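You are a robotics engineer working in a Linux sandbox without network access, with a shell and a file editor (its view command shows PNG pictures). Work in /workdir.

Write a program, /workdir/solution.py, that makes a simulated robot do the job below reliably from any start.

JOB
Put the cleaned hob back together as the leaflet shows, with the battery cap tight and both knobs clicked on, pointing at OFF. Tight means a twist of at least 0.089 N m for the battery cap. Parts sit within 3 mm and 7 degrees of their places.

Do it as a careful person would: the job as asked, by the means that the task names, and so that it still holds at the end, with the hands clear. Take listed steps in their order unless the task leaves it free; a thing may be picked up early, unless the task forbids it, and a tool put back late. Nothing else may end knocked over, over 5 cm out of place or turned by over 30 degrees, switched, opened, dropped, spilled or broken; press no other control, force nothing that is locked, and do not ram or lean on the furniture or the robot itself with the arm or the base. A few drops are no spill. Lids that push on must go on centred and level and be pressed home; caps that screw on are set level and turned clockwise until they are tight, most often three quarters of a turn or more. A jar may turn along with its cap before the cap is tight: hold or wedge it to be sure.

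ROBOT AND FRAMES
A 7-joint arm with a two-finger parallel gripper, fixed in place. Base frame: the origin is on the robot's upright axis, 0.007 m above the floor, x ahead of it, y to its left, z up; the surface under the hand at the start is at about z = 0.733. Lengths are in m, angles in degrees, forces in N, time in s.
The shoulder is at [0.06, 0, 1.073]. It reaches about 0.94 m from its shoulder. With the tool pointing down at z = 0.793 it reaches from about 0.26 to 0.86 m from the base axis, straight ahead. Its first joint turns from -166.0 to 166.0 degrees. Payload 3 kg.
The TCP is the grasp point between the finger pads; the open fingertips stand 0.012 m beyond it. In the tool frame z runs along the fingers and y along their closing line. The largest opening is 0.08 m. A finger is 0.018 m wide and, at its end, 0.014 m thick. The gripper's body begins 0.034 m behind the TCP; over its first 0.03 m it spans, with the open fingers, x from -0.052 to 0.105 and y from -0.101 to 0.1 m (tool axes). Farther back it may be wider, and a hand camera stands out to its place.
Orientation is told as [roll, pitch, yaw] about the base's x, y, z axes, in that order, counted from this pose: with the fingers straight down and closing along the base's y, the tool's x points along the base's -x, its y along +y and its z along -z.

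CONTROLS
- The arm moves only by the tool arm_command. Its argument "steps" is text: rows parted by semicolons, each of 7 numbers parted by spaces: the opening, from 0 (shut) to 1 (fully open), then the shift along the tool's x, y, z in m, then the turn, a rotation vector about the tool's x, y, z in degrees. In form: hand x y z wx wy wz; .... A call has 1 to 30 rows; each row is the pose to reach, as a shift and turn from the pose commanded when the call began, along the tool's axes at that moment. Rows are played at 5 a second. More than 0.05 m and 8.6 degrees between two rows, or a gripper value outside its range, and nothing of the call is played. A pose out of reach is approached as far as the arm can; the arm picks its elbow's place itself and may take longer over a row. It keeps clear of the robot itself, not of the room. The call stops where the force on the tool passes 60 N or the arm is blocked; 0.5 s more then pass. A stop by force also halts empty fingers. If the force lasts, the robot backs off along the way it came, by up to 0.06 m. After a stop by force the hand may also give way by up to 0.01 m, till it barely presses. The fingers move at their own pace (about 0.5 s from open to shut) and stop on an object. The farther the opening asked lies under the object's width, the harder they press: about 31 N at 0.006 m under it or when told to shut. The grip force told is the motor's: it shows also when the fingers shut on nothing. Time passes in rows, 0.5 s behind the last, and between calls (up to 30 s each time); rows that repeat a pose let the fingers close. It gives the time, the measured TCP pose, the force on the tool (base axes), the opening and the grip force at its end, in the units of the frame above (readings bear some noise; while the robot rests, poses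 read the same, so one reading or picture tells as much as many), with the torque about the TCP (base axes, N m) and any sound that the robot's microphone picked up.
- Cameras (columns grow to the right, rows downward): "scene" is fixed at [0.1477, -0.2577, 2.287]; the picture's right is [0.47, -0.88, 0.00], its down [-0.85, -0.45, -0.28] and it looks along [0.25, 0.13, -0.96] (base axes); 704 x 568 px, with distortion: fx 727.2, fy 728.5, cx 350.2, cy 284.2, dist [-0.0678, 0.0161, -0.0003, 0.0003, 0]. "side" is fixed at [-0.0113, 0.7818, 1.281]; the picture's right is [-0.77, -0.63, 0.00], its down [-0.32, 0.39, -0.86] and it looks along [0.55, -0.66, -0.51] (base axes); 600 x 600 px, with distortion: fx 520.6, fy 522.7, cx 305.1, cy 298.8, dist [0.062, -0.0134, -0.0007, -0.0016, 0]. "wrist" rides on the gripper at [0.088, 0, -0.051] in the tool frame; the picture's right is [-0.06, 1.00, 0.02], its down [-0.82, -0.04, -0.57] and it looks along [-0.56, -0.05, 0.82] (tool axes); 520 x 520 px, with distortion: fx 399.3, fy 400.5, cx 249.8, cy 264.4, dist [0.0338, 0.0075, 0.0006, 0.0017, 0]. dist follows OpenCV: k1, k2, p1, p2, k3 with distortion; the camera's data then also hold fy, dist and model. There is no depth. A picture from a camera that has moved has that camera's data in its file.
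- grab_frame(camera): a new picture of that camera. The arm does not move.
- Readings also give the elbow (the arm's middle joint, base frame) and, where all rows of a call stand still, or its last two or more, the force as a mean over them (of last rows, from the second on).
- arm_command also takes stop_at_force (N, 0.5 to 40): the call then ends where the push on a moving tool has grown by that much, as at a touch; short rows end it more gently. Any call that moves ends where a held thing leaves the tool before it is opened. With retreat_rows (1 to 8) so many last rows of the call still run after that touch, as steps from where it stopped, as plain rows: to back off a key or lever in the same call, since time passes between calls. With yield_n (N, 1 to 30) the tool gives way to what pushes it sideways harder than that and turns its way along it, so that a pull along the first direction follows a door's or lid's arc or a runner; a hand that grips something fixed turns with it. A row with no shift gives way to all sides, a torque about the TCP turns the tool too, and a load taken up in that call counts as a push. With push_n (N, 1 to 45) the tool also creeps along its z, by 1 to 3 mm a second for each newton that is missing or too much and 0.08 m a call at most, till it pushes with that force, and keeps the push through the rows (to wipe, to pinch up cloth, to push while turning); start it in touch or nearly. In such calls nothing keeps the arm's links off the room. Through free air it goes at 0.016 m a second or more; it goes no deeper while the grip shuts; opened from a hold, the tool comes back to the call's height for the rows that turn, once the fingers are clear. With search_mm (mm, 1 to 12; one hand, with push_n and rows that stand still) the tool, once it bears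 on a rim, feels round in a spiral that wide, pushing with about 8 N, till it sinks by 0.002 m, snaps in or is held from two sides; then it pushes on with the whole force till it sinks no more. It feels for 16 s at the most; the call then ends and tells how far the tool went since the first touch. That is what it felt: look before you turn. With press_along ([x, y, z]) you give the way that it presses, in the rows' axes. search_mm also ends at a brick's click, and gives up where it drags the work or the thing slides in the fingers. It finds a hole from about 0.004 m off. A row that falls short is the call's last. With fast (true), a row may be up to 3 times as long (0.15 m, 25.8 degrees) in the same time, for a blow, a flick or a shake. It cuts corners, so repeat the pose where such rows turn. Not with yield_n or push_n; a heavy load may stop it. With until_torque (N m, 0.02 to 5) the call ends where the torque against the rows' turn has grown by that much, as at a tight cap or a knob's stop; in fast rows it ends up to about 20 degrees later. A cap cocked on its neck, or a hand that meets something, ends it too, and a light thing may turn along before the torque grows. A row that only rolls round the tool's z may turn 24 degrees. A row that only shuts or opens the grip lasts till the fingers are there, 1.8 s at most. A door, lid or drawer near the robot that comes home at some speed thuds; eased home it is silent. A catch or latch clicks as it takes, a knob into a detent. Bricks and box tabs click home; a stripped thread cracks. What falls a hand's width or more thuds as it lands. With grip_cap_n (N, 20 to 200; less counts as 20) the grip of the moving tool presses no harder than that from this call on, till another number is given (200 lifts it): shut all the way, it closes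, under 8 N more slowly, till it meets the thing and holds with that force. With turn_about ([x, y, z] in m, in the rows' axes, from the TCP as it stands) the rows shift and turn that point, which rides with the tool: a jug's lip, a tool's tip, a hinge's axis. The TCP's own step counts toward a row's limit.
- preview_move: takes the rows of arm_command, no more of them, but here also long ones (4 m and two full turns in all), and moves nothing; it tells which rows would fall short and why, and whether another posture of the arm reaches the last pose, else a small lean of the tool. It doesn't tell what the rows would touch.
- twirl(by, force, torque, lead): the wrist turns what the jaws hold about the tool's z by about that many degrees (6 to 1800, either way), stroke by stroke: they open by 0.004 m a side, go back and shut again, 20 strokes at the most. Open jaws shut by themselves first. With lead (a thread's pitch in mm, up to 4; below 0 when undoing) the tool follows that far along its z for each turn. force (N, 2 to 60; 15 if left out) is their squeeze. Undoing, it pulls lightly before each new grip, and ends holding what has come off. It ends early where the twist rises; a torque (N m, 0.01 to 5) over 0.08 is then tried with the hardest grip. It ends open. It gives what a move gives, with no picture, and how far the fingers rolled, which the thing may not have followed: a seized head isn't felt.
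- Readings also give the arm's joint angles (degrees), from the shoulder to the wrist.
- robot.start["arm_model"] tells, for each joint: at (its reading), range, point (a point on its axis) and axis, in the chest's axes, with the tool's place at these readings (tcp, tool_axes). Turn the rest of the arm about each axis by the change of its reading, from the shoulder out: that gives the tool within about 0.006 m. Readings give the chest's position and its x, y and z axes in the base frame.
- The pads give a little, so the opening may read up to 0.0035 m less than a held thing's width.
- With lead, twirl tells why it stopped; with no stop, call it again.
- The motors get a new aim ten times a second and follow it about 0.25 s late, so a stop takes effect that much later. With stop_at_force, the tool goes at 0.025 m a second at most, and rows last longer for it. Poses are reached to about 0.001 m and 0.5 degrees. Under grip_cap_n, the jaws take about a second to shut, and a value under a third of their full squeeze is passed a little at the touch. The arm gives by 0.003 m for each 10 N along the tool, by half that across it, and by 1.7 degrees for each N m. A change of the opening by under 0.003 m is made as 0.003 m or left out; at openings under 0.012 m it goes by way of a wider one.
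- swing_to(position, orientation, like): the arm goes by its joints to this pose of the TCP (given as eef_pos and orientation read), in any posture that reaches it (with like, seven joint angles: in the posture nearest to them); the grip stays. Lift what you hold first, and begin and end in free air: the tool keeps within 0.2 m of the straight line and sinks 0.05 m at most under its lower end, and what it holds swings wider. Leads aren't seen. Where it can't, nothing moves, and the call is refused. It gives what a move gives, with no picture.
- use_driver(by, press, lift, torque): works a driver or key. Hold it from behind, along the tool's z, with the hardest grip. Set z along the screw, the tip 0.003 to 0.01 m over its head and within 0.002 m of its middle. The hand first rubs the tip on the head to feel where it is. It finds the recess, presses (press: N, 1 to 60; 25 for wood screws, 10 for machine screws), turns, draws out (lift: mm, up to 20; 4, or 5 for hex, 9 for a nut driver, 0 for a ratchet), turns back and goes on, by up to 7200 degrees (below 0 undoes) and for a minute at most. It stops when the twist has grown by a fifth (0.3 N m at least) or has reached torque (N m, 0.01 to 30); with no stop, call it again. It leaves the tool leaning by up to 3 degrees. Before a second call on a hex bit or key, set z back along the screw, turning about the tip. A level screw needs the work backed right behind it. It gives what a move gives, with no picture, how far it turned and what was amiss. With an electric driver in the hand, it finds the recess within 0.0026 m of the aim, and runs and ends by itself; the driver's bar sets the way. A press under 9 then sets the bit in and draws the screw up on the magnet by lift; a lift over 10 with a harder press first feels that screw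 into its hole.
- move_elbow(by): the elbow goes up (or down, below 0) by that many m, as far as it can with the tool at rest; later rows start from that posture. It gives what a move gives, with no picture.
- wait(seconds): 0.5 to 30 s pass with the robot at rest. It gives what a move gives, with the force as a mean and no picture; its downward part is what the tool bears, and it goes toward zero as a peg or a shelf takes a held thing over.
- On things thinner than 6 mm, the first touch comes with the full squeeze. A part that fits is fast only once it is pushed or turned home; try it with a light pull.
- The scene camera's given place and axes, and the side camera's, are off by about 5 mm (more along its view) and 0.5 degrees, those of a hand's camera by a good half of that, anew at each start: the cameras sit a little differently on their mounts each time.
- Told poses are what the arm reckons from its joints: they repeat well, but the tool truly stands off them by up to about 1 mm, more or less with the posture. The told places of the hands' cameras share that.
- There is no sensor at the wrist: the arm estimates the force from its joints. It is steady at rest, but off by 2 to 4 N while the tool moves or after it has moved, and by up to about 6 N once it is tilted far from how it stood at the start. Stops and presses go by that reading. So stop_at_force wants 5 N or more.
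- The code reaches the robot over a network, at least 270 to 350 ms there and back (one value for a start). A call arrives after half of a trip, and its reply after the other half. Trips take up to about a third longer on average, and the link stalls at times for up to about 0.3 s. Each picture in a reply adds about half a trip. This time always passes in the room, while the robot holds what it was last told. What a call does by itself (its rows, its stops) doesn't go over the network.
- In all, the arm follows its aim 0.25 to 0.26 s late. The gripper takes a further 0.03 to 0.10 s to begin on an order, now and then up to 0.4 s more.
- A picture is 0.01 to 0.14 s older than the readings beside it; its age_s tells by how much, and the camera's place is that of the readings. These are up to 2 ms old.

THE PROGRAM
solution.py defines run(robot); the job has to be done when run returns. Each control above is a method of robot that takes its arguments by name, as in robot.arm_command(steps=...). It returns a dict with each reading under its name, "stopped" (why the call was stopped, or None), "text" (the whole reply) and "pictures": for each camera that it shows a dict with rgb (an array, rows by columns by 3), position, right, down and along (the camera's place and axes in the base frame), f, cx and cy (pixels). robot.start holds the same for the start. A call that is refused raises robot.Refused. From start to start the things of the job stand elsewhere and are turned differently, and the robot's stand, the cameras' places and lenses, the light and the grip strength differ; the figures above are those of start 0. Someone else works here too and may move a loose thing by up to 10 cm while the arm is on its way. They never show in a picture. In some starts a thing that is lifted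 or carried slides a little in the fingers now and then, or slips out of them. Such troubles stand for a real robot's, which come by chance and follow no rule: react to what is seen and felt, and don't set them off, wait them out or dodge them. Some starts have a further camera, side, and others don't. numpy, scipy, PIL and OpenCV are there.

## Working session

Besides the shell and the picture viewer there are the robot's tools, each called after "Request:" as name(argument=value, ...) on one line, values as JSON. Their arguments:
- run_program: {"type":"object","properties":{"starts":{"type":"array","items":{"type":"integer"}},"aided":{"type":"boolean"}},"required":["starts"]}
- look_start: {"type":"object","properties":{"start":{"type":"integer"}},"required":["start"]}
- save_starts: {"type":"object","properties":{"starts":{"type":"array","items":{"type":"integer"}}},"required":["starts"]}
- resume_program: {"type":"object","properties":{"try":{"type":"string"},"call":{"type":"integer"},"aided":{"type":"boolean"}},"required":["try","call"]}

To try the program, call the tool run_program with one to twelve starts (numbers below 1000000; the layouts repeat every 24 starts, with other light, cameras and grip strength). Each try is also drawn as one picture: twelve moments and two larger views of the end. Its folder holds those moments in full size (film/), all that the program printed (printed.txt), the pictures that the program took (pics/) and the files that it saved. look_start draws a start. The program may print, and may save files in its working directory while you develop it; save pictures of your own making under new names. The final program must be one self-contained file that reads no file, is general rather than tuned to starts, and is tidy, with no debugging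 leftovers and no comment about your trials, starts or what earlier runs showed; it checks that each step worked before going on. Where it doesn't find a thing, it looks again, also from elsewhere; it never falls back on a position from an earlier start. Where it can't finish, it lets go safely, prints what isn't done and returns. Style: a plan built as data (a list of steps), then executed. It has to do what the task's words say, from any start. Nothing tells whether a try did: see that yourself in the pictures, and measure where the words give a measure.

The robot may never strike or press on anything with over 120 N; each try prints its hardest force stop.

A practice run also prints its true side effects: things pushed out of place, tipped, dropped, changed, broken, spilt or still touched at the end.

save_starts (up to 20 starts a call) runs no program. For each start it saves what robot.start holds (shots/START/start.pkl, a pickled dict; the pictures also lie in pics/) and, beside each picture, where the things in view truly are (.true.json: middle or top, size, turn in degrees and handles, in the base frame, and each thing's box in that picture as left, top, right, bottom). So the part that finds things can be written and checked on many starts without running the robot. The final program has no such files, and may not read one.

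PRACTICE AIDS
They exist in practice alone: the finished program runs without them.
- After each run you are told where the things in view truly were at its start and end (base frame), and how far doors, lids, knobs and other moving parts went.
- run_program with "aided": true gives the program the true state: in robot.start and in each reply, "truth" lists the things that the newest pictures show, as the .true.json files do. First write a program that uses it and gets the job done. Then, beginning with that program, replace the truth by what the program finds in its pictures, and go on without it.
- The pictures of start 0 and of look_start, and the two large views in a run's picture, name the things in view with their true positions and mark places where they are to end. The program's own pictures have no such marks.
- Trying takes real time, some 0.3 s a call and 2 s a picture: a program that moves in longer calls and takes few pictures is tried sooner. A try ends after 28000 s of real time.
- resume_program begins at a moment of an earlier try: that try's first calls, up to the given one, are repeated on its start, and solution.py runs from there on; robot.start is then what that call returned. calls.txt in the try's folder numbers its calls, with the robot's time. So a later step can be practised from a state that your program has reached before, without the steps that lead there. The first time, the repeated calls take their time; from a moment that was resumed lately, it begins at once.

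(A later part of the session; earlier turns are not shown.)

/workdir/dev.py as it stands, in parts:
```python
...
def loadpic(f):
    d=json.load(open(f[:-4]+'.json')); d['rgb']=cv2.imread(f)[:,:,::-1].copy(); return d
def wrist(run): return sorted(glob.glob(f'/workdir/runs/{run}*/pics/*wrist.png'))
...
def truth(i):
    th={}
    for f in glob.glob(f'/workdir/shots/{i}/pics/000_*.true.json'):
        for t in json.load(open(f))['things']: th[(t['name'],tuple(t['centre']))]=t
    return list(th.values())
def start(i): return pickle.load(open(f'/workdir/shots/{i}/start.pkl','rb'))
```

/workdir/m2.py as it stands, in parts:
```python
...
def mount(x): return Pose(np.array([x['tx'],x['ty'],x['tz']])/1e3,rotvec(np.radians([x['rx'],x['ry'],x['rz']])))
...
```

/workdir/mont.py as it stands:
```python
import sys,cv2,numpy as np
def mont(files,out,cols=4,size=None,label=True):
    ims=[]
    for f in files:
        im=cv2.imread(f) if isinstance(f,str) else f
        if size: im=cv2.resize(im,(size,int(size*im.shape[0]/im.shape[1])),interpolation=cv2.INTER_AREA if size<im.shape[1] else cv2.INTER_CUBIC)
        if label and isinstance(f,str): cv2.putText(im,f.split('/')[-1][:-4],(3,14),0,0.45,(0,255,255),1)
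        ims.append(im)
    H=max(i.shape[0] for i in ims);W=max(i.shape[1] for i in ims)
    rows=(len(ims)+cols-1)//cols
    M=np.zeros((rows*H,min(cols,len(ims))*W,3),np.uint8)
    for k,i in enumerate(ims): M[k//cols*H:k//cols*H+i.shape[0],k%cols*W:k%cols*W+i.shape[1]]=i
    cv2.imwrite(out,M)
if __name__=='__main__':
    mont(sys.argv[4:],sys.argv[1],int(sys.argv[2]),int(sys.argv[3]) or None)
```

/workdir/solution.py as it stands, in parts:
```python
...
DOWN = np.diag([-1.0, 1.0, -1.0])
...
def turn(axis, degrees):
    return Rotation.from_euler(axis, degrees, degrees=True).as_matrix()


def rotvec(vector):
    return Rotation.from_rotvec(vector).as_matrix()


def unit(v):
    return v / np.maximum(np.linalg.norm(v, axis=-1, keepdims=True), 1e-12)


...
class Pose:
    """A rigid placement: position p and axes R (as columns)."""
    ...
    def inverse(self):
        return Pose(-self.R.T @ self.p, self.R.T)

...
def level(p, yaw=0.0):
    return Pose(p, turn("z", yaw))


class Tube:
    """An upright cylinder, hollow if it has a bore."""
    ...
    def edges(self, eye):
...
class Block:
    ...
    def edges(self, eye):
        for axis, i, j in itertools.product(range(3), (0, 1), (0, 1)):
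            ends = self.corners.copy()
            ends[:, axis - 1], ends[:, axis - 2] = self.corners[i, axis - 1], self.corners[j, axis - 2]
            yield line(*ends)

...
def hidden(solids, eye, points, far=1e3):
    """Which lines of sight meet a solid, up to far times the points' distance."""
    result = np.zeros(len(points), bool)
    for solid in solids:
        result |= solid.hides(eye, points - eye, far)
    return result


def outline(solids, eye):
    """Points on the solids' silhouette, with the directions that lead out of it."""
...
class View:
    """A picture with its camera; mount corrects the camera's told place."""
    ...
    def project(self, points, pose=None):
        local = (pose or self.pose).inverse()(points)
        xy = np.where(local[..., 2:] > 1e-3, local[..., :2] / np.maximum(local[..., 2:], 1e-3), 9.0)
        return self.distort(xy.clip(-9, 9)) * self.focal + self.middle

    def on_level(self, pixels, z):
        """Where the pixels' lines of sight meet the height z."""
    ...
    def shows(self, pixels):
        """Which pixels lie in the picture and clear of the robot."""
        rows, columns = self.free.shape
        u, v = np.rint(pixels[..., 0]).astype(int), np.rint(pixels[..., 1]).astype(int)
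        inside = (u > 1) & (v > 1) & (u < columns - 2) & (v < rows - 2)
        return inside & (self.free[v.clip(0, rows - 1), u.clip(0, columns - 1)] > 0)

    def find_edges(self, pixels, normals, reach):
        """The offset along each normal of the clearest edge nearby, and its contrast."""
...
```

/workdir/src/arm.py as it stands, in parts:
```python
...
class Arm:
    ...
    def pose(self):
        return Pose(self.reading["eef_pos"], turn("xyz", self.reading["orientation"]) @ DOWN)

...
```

View /workdir/v/m.png

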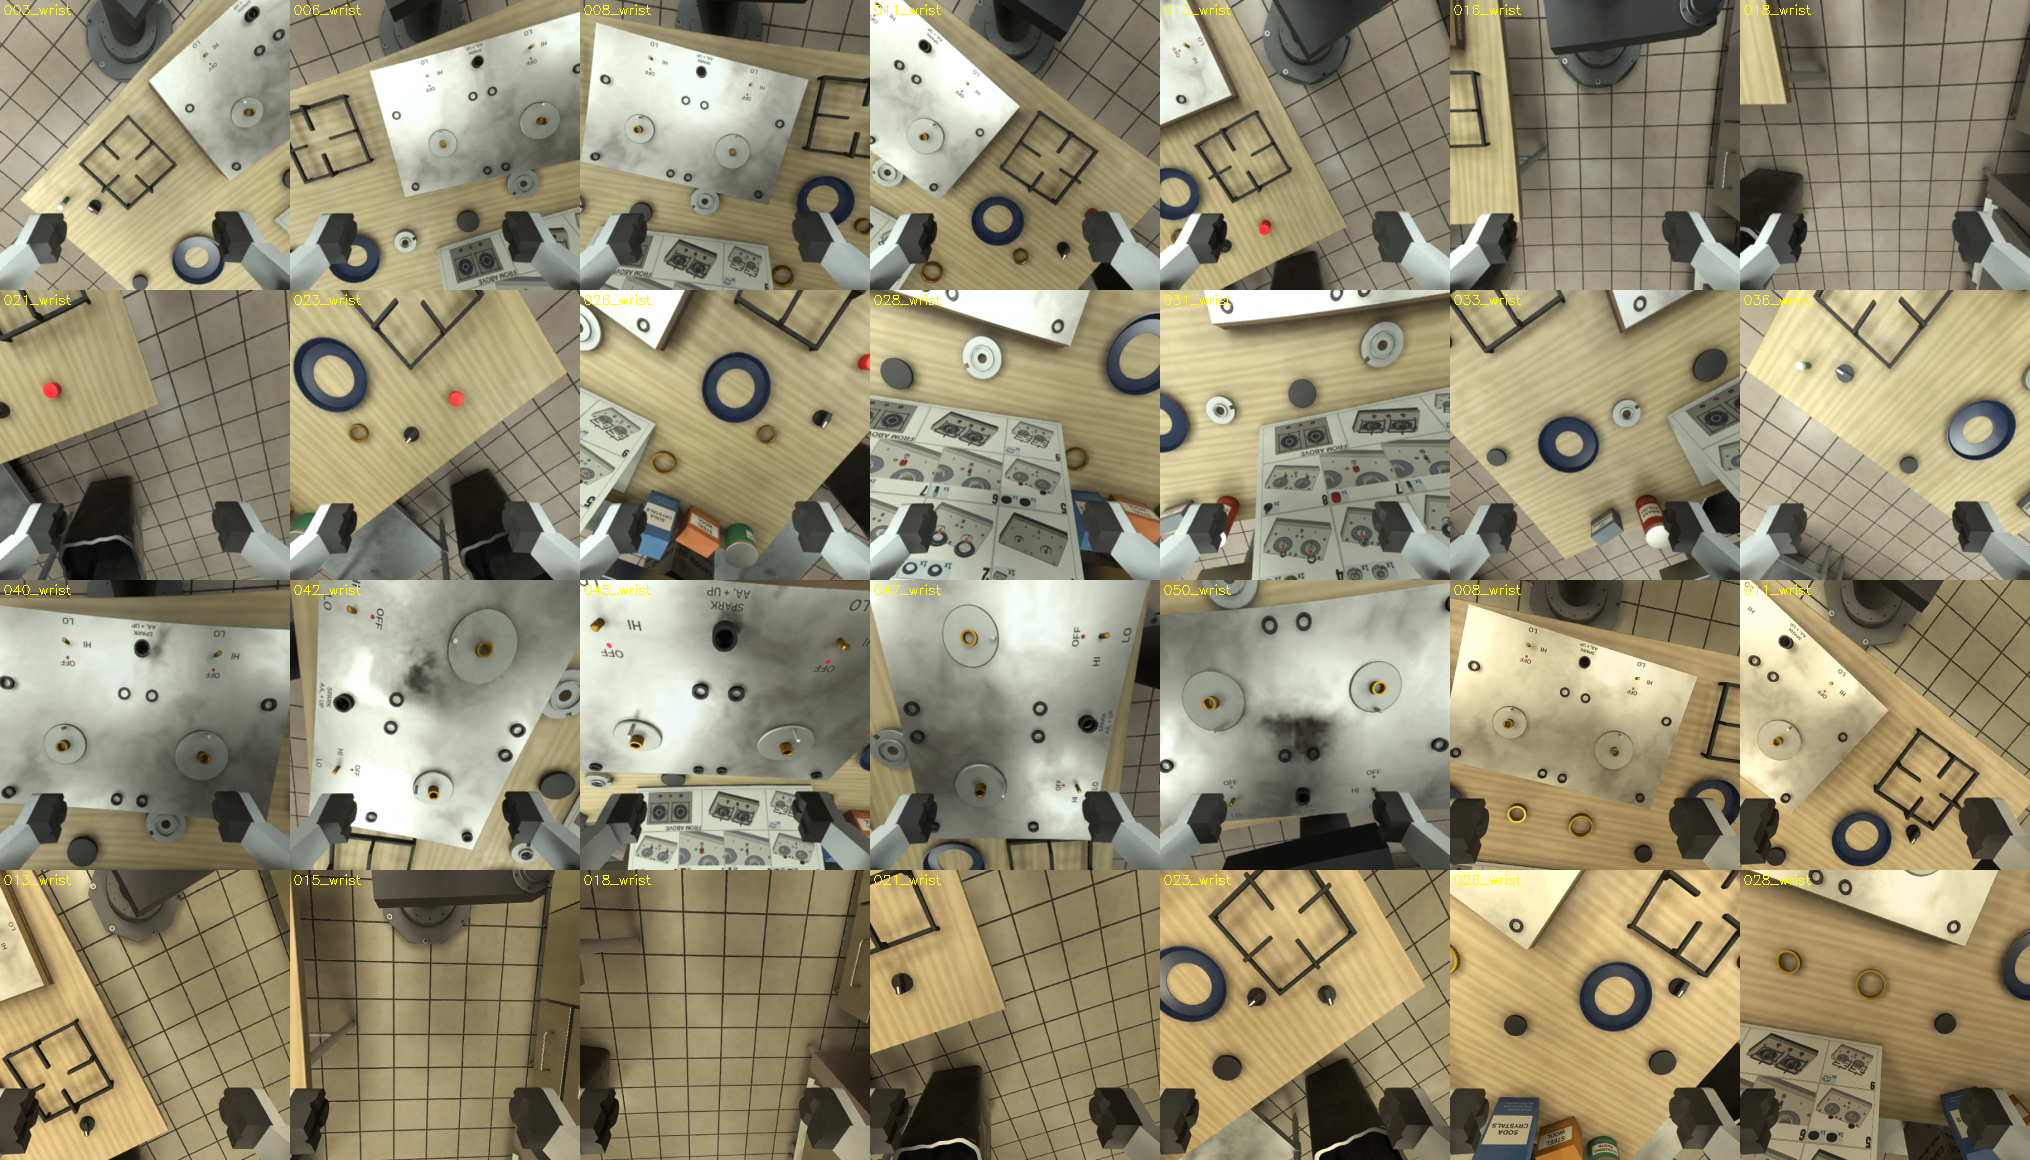

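```bash
cd /workdir; cp solution.py src/collect.py
cat > src/fit.py <<'E'
# ---------------------------------------------------------------- fitting shapes to pictures

def traced(view, layers, pose, scale):
    """The visible outline points of a shape's layers, with their pixels and picture normals."""
    eye = pose.inverse()(view.pose.p) / scale
    found = []
    for layer in layers:
        points, out = outline(layer, eye)
        others = [solid for other in layers if other is not layer for solid in other]
        clear = ~hidden(others, eye, points + 0.1 * out, far=0.996)
        found.append((points[clear], out[clear]))
    points, out = map(np.vstack, zip(*found))
    pixels = view.project(pose(points * scale))
    normals = unit(view.project(pose((points + 0.1 * out) * scale)) - pixels)
    shown = view.shows(pixels)
    return points[shown], pixels[shown], normals[shown]


def grain(image):
    """Edge directions as complex numbers at twice their angle, about 1 long at a clear edge."""
    logs = np.log(image + 12)
    slope = cv2.Sobel(logs, -1, 1, 0, scale=1 / 8) + 1j * cv2.Sobel(logs, -1, 0, 1, scale=1 / 8)
    doubled = (slope ** 2).sum(2)
    return doubled / (np.abs(doubled) + 0.07 ** 2)


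def best_shift(view, pixels, normals, reach):
    """The shift in pixels that lays an outline best on the picture's edges."""
    field = np.pad(grain(view.smooth), reach)
    total = np.zeros((2 * reach + 1,) * 2)
    for (u, v), (nx, ny) in zip(np.rint(pixels).astype(int), normals):
        total += (field[v:v + 2 * reach + 1, u:u + 2 * reach + 1] * complex(nx, -ny) ** 2).real
    return np.array(np.unravel_index(cv2.GaussianBlur(total, (0, 0), 1).argmax(), total.shape))[::-1] - reach


Fit = collections.namedtuple("Fit", "pose scale mount support points")


def fit(views, layers, pose, scale, spread, search=0, mount=None):
    """Fits a shape's outline to the views.

    spread tells how far these may be off: position (3, mm), turn (3, degrees), and then, if
    given, size (percent) and the camera's mount (3 mm, 3 degrees). Those at 0 are held.
    The result's support is the share of the outline that lies on an edge.
    """
    spread = np.pad(np.array(spread, float), (0, 13 - len(spread)))
    free = spread > 0

    def state(x):
        change = np.zeros(13)
        change[free] = x * spread[free]
        return (Pose(pose.p + change[:3] / 1000, rotvec(np.radians(change[3:6])) @ pose.R),
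                scale * (1 + change[6] / 100),
                mount and mount @ Pose(change[7:10] / 1000, rotvec(np.radians(change[10:]))))

    def misses(x, matches):
        where, size, fix = state(x)
        return np.concatenate([((view.project(where(points * size), fix and view.told @ fix) - edges)
                                * normals).sum(1) for view, points, edges, normals, _ in matches])

    x = np.zeros(free.sum())
    for round_, reach in enumerate((6, 4, 3, 2, 2)):
        where, size, fix = state(x)
        matches = []
        for view in views:
            if fix:
                view.pose = view.told @ fix
            points, pixels, normals = traced(view, layers, where, size)
            if len(points) < 12:
                continue
            if search and round_ == 0:
                pixels = pixels + best_shift(view, pixels, normals, search)
            offsets, contrast = view.find_edges(pixels, normals, reach)
            matches.append((view, points, pixels + offsets[:, None] * normals, normals, contrast))
        if not matches:
            return Fit(pose, scale, mount, 0.0, 0)
        contrast = np.concatenate([match[-1] for match in matches])
        weights = np.clip((contrast - 5) / 30, 0, 1)

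        def residuals(x):
            off = misses(x, matches) / (reach / 4)
            return np.r_[0.5 * weights * np.sign(off) * np.sqrt(np.log1p(off ** 2)), x]

        x = least_squares(residuals, x, max_nfev=12).x
    support = np.mean((np.abs(misses(x, matches)) < 1.0) & (contrast > 12))
    return Fit(*state(x), float(support), len(contrast))


# ---------------------------------------------------------------- finding the hob

class Grid:
    """Square cells over a level patch; rows run along y and columns along x."""

    def __init__(self, low, high, cell):
        self.low, self.cell = np.array(low[:2], float), cell
        self.xy = np.stack(np.meshgrid(*(np.arange(low[k], high[k], cell) for k in (0, 1))), -1)
        self.shape = self.xy.shape[:2]

    def index(self, points):
        column, row = np.moveaxis(np.rint((points[..., :2] - self.low) / self.cell).astype(int), -1, 0)
        return row.clip(0, self.shape[0] - 1), column.clip(0, self.shape[1] - 1)

    def picture(self, view, z):
        """The view laid out on the height z, and the cells that it shows."""
        rows, columns = (-(-n // 8) + 2 for n in self.shape)
        nodes = np.stack(np.meshgrid(np.arange(columns), np.arange(rows)), -1) * 8 - 4.5
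        pixels = view.project(np.dstack([self.low + nodes * self.cell, np.full((rows, columns), z)]))
        pixels = cv2.resize(pixels.astype(np.float32), None, fx=8, fy=8)[8:, 8:][:self.shape[0], :self.shape[1]]
        return (cv2.remap(view.smooth, pixels, None, cv2.INTER_LINEAR, borderMode=cv2.BORDER_REPLICATE),
                cv2.remap(view.free, pixels, None, cv2.INTER_NEAREST) > 0)


def peaks(score, least, spacing, most):
    rows, columns = np.nonzero((score == ndimage.maximum_filter(score, spacing)) & (score > least))
    best = np.argsort(-score[rows, columns])[:most]
    return rows[best], columns[best]


def dark_spots(view, z):
    """Where the view shows dark round spots of a socket's size, taken to lie at the height z."""
    middle = view.on_level(view.middle, z)
    grid = Grid(middle - 0.36, middle + 0.36, 0.001)
    image, shown = grid.picture(view, z)
    light = cv2.GaussianBlur(np.log(image.mean(2) + 10), (0, 0), 1.0)

    def toward(angle, radius):
        return np.roll(light, (round(radius * np.sin(angle)), round(radius * np.cos(angle))), (0, 1))

    score = np.min([toward(a, 14) - toward(a, 7) for a in np.radians(np.arange(0, 360, 30))], axis=0)
    return grid.xy[peaks(score * shown, 0.2, 21, 14)] @ [1, 1j]


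def find_hob(views):
    """The hob's rough pose and scale, from the pattern of its sockets and battery tube."""
    pattern = np.array([*SOCKETS, BATTERY_TUBE]) @ [1, 1j]
    spots = [dark_spots(view, USUAL_PLATE_HEIGHT) for view in views]
    pooled = np.concatenate(spots)
    best = None
    for a, b in (pair for seen in spots for pair in itertools.combinations(seen, 2)):
        for m, n in itertools.permutations(pattern, 2):
            factor = (a - b) / (m - n)
            if abs(m - n) < 120 or not 0.00085 < abs(factor) < 0.00112:
                continue
            origin = a - factor * m
            off = np.abs(origin + factor * pattern[:, None] - pooled)
            met = off.min(1) < 0.012
            score = met.sum() + 0.1 * np.exp(-(off / 0.008) ** 2).sum()
            if met[-1] and met.sum() >= 7 and (best is None or score > best[0]):
                yaw = np.degrees(np.angle(factor))
                best = score, level([origin.real, origin.imag, USUAL_PLATE_HEIGHT], yaw), abs(factor)
    return best and best[1:]
E
cat > src/hobmodel.py <<'E'
# ---------------------------------------------------------------- the hob, in mm at full size

USUAL_PLATE_HEIGHT = 0.81
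PLATE = (220, 145, 70)
LEFT_BURNER, RIGHT_BURNER = (-105, 40), (105, 40)
LEFT_SPINDLE, RIGHT_SPINDLE = (-105, -108), (105, -108)
BATTERY_TUBE = (0, -108)
LEG = 84.5
SOCKETS = [(x + i * LEG, y + j * LEG) for x, y in (LEFT_BURNER, RIGHT_BURNER) for i in (-1, 1) for j in (-1, 1)]
HOB_MARKS = ([Tube(9.3, 0, 4.8, 5.8, at) for at in SOCKETS] + [Tube(10.8, 0, 12, 0, BATTERY_TUBE)]
             + [Tube(2.85, 0, 14, 0, at) for at in (LEFT_SPINDLE, RIGHT_SPINDLE)])
E
cat >> dev.py <<'E'
import collections, time, re, os
from scipy import ndimage
for _f in ('arm','hobmodel','fit'): exec(open(f'/workdir/src/{_f}.py').read())
def tru(i):
    return truth(i%24)
def finger_mask(v,cam,gap):
    for s in (-1,1):
        for c in ([(x,s*(gap/2+y),z) for x in(-9,9) for y in(0,13.5) for z in(-7,11.5)],[(x,s*(gap/2+y),z) for x in(-10,10) for y,z in((6,-6),(15,-6),(15,-22),(27,-22))],[(x,s*(gap/2+y),z) for x in(-11,11) for y in(0,27) for z in(-24,-36)]):
            h=cv2.convexHull(np.rint(v.project(np.array(c)/1e3,cam)).astype(np.int32)); cv2.fillConvexPoly(v.free,h,0); cv2.polylines(v.free,[h],True,0,9)
E
cat > t.py <<'E'
from dev import *
import sys
for d in sorted(glob.glob('runs/01[01]_*')):
    if os.path.exists(d+'/cal.pkl'): continue
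    i=int(d.split('start')[1]); fs=sorted(glob.glob(d+'/pics/*wrist.png')); V=[View(loadpic(f)) for f in fs]
    st=start(i) if os.path.exists(f'shots/{i}') else start(i%24)
    cam=Pose(st['eef_pos'],turn('xyz',st['orientation'])@DOWN).inverse()@V[0].told
    for v in V: finger_mask(v,cam,80)
    t=time.time(); pose,s=find_hob(V[1:7]); t1=time.time()
    h=[x for x in tru(i) if 'demon' in x['name']][0]
    r=fit(V[15:20],[HOB_MARKS],pose,s,[15,15,15,0,0,3,4,4,4,6,.5,.5,.5],search=25,mount=Pose())
    r=fit(V[15:20]+V[1:7],[HOB_MARKS],r.pose,r.scale,[15,15,15,0,0,3,4,4,4,6,.5,.5,.5],mount=r.mount)
    print(i,(pose.p-r.pose.p)*1e3,round(s/r.scale,3),'| err',(r.pose.p[:2]-h['centre'][:2])*1e3,round((r.pose.p[2]-70*r.scale-h['foot_top_z'][0])*1e3,1),round(r.pose.yaw-h['yaw'],2),round(r.scale*440e3-h['size'][0]*1e3,1),round(r.support,2),(r.mount.p*1e3).round(1),'t %.1f %.1f'%(t1-t,time.time()-t1))
    pickle.dump((r.pose.p,r.pose.R,r.scale,r.mount.p,r.mount.R,cam.p,cam.R),open(d+'/cal.pkl','wb'))
E
python3 t.py
```

```text
16 [ 0.4698 -0.4097 -3.0851] 1.014 | err [0.3913 0.3671] -0.1 -0.42 -0.6 0.99 [-0.4  0.5  4.5] t 0.3 1.1
19 [0.4653 1.4961 6.4374] 0.989 | err [0.0767 0.8998] -0.0 -0.4 -0.6 0.99 [ 1.1 -1.3 -2.6] t 0.3 1.2
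4 [ 0.6515 -1.2873 12.6397] 0.986 | err [ 0.2711 -0.9185] 0.7 0.13 -0.6 0.98 [ 1.3  1.2 -0.7] t 0.2 1.2
8 [-2.998  -1.6937 10.675 ] 0.988 | err [-0.0959 -0.2564] 0.3 0.29 -0.2 0.98 [ 0.9  0.4 -2.4] t 0.2 1.2
```

```bash
cd /workdir && ls && wc -l src/* && cat src/head.py src/geo.py src/arm.py
```

```text
dev.py
hobfit.pkl
m1.py
m2.py
m3.py
mont.py
pics
runs
shots
solution.py
src
start0
t.py
tab.py
tab2.py
v
   95 src/arm.py
   25 src/arm0.py
   25 src/base0.py
  317 src/collect.py
  151 src/fit.py
  199 src/geo.py
    8 src/head.py
   11 src/hobmodel.py
  831 total
import itertools

import cv2
import numpy as np
from scipy import ndimage
from scipy.optimize import least_squares
from scipy.spatial.transform import Rotation

# ---------------------------------------------------------------- geometry

DOWN = np.diag([-1.0, 1.0, -1.0])
UP = np.array([0.0, 0.0, 1.0])


def turn(axis, degrees):
    return Rotation.from_euler(axis, degrees, degrees=True).as_matrix()


def rotvec(vector):
    return Rotation.from_rotvec(vector).as_matrix()


def unit(v):
    return v / np.maximum(np.linalg.norm(v, axis=-1, keepdims=True), 1e-12)


def wrap(degrees, period=360.0):
    return (degrees + period / 2) % period - period / 2


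def heading(v):
    return float(np.degrees(np.arctan2(v[1], v[0])))


def apart(a, b):
    """Level distance between two points."""
    return float(np.hypot(a[0] - b[0], a[1] - b[1]))


class Pose:
    """A rigid placement: position p and axes R (as columns)."""

    def __init__(self, p=(0, 0, 0), R=np.eye(3)):
        self.p, self.R = np.array(p, float), np.array(R, float)

    def __matmul__(self, other):
        return Pose(self.p + self.R @ other.p, self.R @ other.R)

    def __call__(self, points):
        return np.asarray(points, float) @ self.R.T + self.p

    def inverse(self):
        return Pose(-self.R.T @ self.p, self.R.T)

    def shifted(self, by):
        return Pose(self.p + by, self.R)

    def at_height(self, z):
        return Pose([self.p[0], self.p[1], z], self.R)

    @property
    def yaw(self):
        return heading(self.R[:, 0])

    @property
    def tilt(self):
        return float(np.degrees(np.arccos(np.clip(self.R[2, 2], -1, 1))))


def level(p, yaw=0.0):
    return Pose(p, turn("z", yaw))


class Tube:
    """An upright cylinder, hollow if it has a bore."""

    def __init__(self, radius, z0, z1, bore=0.0, at=(0, 0)):
        self.radius, self.bore, self.z, self.at = radius, bore, (z0, z1), np.array(at, float)

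    def edges(self, eye):
        for r in filter(None, (self.radius, self.bore)):
            a = np.linspace(0, 2 * np.pi, int(np.clip(4 * r, 24, 120)), endpoint=False)
            for z in self.z:
                yield (np.c_[self.at + r * np.c_[np.cos(a), np.sin(a)], np.full(len(a), z)],
                       np.c_[-np.sin(a), np.cos(a), 0 * a])
        to_eye = eye[:2] - self.at
        if np.hypot(*to_eye) > self.radius:
            for side in (-1, 1):
                a = np.arctan2(to_eye[1], to_eye[0]) + side * np.arccos(self.radius / np.hypot(*to_eye))
                foot = self.at + self.radius * np.array([np.cos(a), np.sin(a)])
                yield line([*foot, self.z[0]], [*foot, self.z[1]])

    def hides(self, eye, rays, far):
        t = np.sort((np.array(self.z) - eye[2]) / (rays[:, 2:] + 1e-12), axis=1).clip(0, far)
        start, flat = eye[:2] - self.at, rays[:, :2]
        nearest = np.clip(-(flat @ start) / ((flat ** 2).sum(1) + 1e-12), t[:, 0], t[:, 1])
        off = [np.linalg.norm(start + flat * s[:, None], axis=1) for s in (nearest, t[:, 0], t[:, 1])]
        return (t[:, 0] < t[:, 1]) & (off[0] < self.radius) & (np.maximum(off[1], off[2]) > self.bore)


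class Block:
    """A box along the axes, between two opposite corners."""

    def __init__(self, a, b):
        self.corners = np.sort(np.array([a, b], float), axis=0)

    def edges(self, eye):
        for axis, i, j in itertools.product(range(3), (0, 1), (0, 1)):
            ends = self.corners.copy()
            ends[:, axis - 1], ends[:, axis - 2] = self.corners[i, axis - 1], self.corners[j, axis - 2]
            yield line(*ends)

    def hides(self, eye, rays, far):
        t = (self.corners[:, None] - eye) / (rays + 1e-12)
        return t.min(0).max(1).clip(0, far) < t.max(0).min(1).clip(0, far)


def line(a, b):
    """Points along a straight edge, with their tangents."""
    a, b = np.array(a, float), np.array(b, float)
    length = np.linalg.norm(b - a)
    n = int(min(length / 1.5, 40))
    s = np.linspace(0, 1, n + 2)[1:-1, None]
    return a + s * (b - a), np.tile(unit(b - a), (n, 1))


def hidden(solids, eye, points, far=1e3):
    """Which lines of sight meet a solid, up to far times the points' distance."""
    result = np.zeros(len(points), bool)
    for solid in solids:
        result |= solid.hides(eye, points - eye, far)
    return result


def outline(solids, eye):
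    """Points on the solids' silhouette, with the directions that lead out of it."""
    points, tangents = map(np.vstack, zip(*(edge for solid in solids for edge in solid.edges(eye))))
    across = unit(np.cross(points - eye, tangents))
    ahead, behind = (hidden(solids, eye, points + s * across) for s in (0.06, -0.06))
    keep = ahead != behind
    return points[keep], np.where(ahead[:, None], -across, across)[keep]


# ---------------------------------------------------------------- pictures

class View:
    """A picture with its camera; mount corrects the camera's told place."""

    def __init__(self, picture, mount=Pose()):
        self.rgb = np.asarray(picture["rgb"], np.float32)
        self.smooth = cv2.GaussianBlur(self.rgb, (0, 0), 0.7)
        u, _, vt = np.linalg.svd(np.array([picture[k] for k in ("right", "down", "along")], float).T)
        self.told = Pose(picture["position"], u @ vt)
        self.pose = self.told @ mount
        self.focal = np.array([picture["f"], picture.get("fy", picture["f"])])
        self.middle = np.array([picture["cx"], picture["cy"]])
        self.dist = np.array(picture.get("dist", np.zeros(5)), float)
        self.free = np.ones(self.rgb.shape[:2], np.uint8)

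    def distort(self, xy):
        k1, k2, p1, p2, k3 = self.dist
        x, y = xy[..., 0], xy[..., 1]
        r2 = np.minimum(x * x + y * y, 2.0)
        radial = 1 + r2 * (k1 + r2 * (k2 + r2 * k3))
        return np.stack([x * radial + 2 * p1 * x * y + p2 * (r2 + 2 * x * x),
                         y * radial + p1 * (r2 + 2 * y * y) + 2 * p2 * x * y], -1)

    def project(self, points, pose=None):
        local = (pose or self.pose).inverse()(points)
        xy = np.where(local[..., 2:] > 1e-3, local[..., :2] / np.maximum(local[..., 2:], 1e-3), 9.0)
        return self.distort(xy.clip(-9, 9)) * self.focal + self.middle

    def on_level(self, pixels, z):
        """Where the pixels' lines of sight meet the height z."""
        seen = (np.asarray(pixels, float) - self.middle) / self.focal
        xy = seen
        for _ in range(6):
            xy = xy + seen - self.distort(xy)
        rays = np.concatenate([xy, np.ones_like(xy[..., :1])], -1) @ self.pose.R.T
        return self.pose.p + rays * (z - self.pose.p[2]) / np.minimum(rays[..., 2:], -1e-3)

    def colours(self, pixels):
        pixels = np.asarray(pixels, np.float32)
        grid = pixels if pixels.ndim == 3 else pixels[None]
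        found = cv2.remap(self.smooth, grid, None, cv2.INTER_LINEAR, borderMode=cv2.BORDER_REPLICATE)
        return found.reshape(*pixels.shape[:-1], 3)

    def shows(self, pixels):
        """Which pixels lie in the picture and clear of the robot."""
        rows, columns = self.free.shape
        u, v = np.rint(pixels[..., 0]).astype(int), np.rint(pixels[..., 1]).astype(int)
        inside = (u > 1) & (v > 1) & (u < columns - 2) & (v < rows - 2)
        return inside & (self.free[v.clip(0, rows - 1), u.clip(0, columns - 1)] > 0)

    def find_edges(self, pixels, normals, reach):
        """The offset along each normal of the clearest edge nearby, and its contrast."""
        s = np.arange(-reach - 1.5, reach + 1.6, 0.5)
        along = normals[:, ::-1] * [1, -1]
        profile = sum(self.colours((pixels + k * along)[:, None] + s[:, None] * normals[:, None])
                      for k in (-1, 0, 1)) / 3
        slope = np.linalg.norm(profile[:, 4:] - profile[:, :-4], axis=2)
        s = s[2:-2]
        peak = (slope[:, 1:-1] >= slope[:, 2:]) & (slope[:, 1:-1] >= slope[:, :-2])
        merit = peak * slope[:, 1:-1] * (1 - 0.5 * (s[1:-1] / reach) ** 2)
        best, each = merit.argmax(1), np.arange(len(pixels))
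        a, b, c = (slope[each, best + k] for k in range(3))
        return s[best + 1] + np.clip(0.25 * (a - c) / (a - 2 * b + c - 1e-6), -0.5, 0.5), b * peak[each, best]
# ---------------------------------------------------------------- the arm

SHOULDER = np.array([0.06, 0.0, 1.073])
STRETCH = 0.7194
FULL_GAP = 0.08
TWIST_MIDDLE = 45.0


def azimuth(p):
    return heading(np.asarray(p) - SHOULDER)


def around(angle, radius, z):
    return np.r_[SHOULDER[:2] + turn("z", angle)[:2, 0] * radius, z]


def facing(yaw, pitch=0.0, roll=0.0):
    """Tool axes; a pitch above 0 raises the camera's side of the hand."""
    return turn("z", yaw) @ turn("x", roll) @ turn("y", pitch) @ DOWN


def unfold(tool):
    """A tool pose as position, lean and yaw, with the yaw on the wrist's own branch."""
    axis = np.cross(-UP, tool.R[:, 2])
    lean = unit(axis) * np.arctan2(np.linalg.norm(axis), -tool.R[2, 2])
    middle = azimuth(tool.p) + TWIST_MIDDLE
    yaw = middle + wrap(Pose(R=rotvec(-lean) @ tool.R @ DOWN).yaw - middle)
    return np.r_[tool.p, np.degrees(lean[:2]), yaw]


def fold(numbers):
    return Pose(numbers[:3], rotvec(np.radians([*numbers[3:5], 0])) @ facing(numbers[5]))


def twist(tool):
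    return unfold(tool)[5] - azimuth(tool.p)


def slack(tool):
    """How much farther the arm could stretch at this tool pose."""
    z = tool.R[:, 2]
    to_flange = tool.p - 0.207 * z - SHOULDER
    return STRETCH - np.linalg.norm(to_flange - 0.088 * unit(to_flange - z * (to_flange @ z)))


class Arm:
    """Moves the tool through poses given in the base frame."""

    def __init__(self, robot):
        self.robot, self.reading, self.gap = robot, robot.start, FULL_GAP
        self.aim = self.pose

    @property
    def pose(self):
        return Pose(self.reading["eef_pos"], turn("xyz", self.reading["orientation"]) @ DOWN)

    @property
    def force(self):
        return np.array(self.reading["contact_force"])

    def told(self, words):
        return words in self.reading["text"]

    def play(self, poses, **options):
        """One call through the poses; tells whether it ran to its end."""
        rows = []
        for pose in poses:
            change = self.aim.inverse() @ pose
            row = (self.gap / FULL_GAP, *change.p, *Rotation.from_matrix(change.R).as_rotvec(degrees=True))
            rows.append(" ".join(f"{value:.5f}" for value in row))
        self.reading = self.robot.arm_command(steps=";".join(rows), **options)
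        if self.reading["stopped"] or self.told("out of reach"):
            self.aim = self.pose
            return False
        self.aim = poses[-1]
        miss = self.aim.inverse() @ self.pose
        if np.linalg.norm(miss.p) < 0.0015 and self.force[2] < 3:
            # The commanded pose is never told, so its estimate is drawn toward the readings.
            self.aim = self.aim @ Pose(0.3 * miss.p, rotvec(0.3 * Rotation.from_matrix(miss.R).as_rotvec()))
        return True

    def move(self, *goals, step=0.04, **options):
        """Goes through the goals in straight lines; tells whether it arrived."""
        poses, here = [], unfold(self.aim)
        for goal in map(unfold, goals):
            way = goal - here
            n = int(max(np.linalg.norm(way[:3]) / step, (np.hypot(*way[3:5]) + abs(way[5])) / 7.5)) + 1
            poses += [fold(here + way * k / n) for k in range(1, n + 1)]
            here = goal
        return all(self.play(poses[k:k + 22], **options) for k in range(0, len(poses), 22))

    def grip(self, gap):
        self.gap = float(np.clip(gap, 0, FULL_GAP))
        self.play([self.aim] * 2)
        return self.reading["opening"]
```

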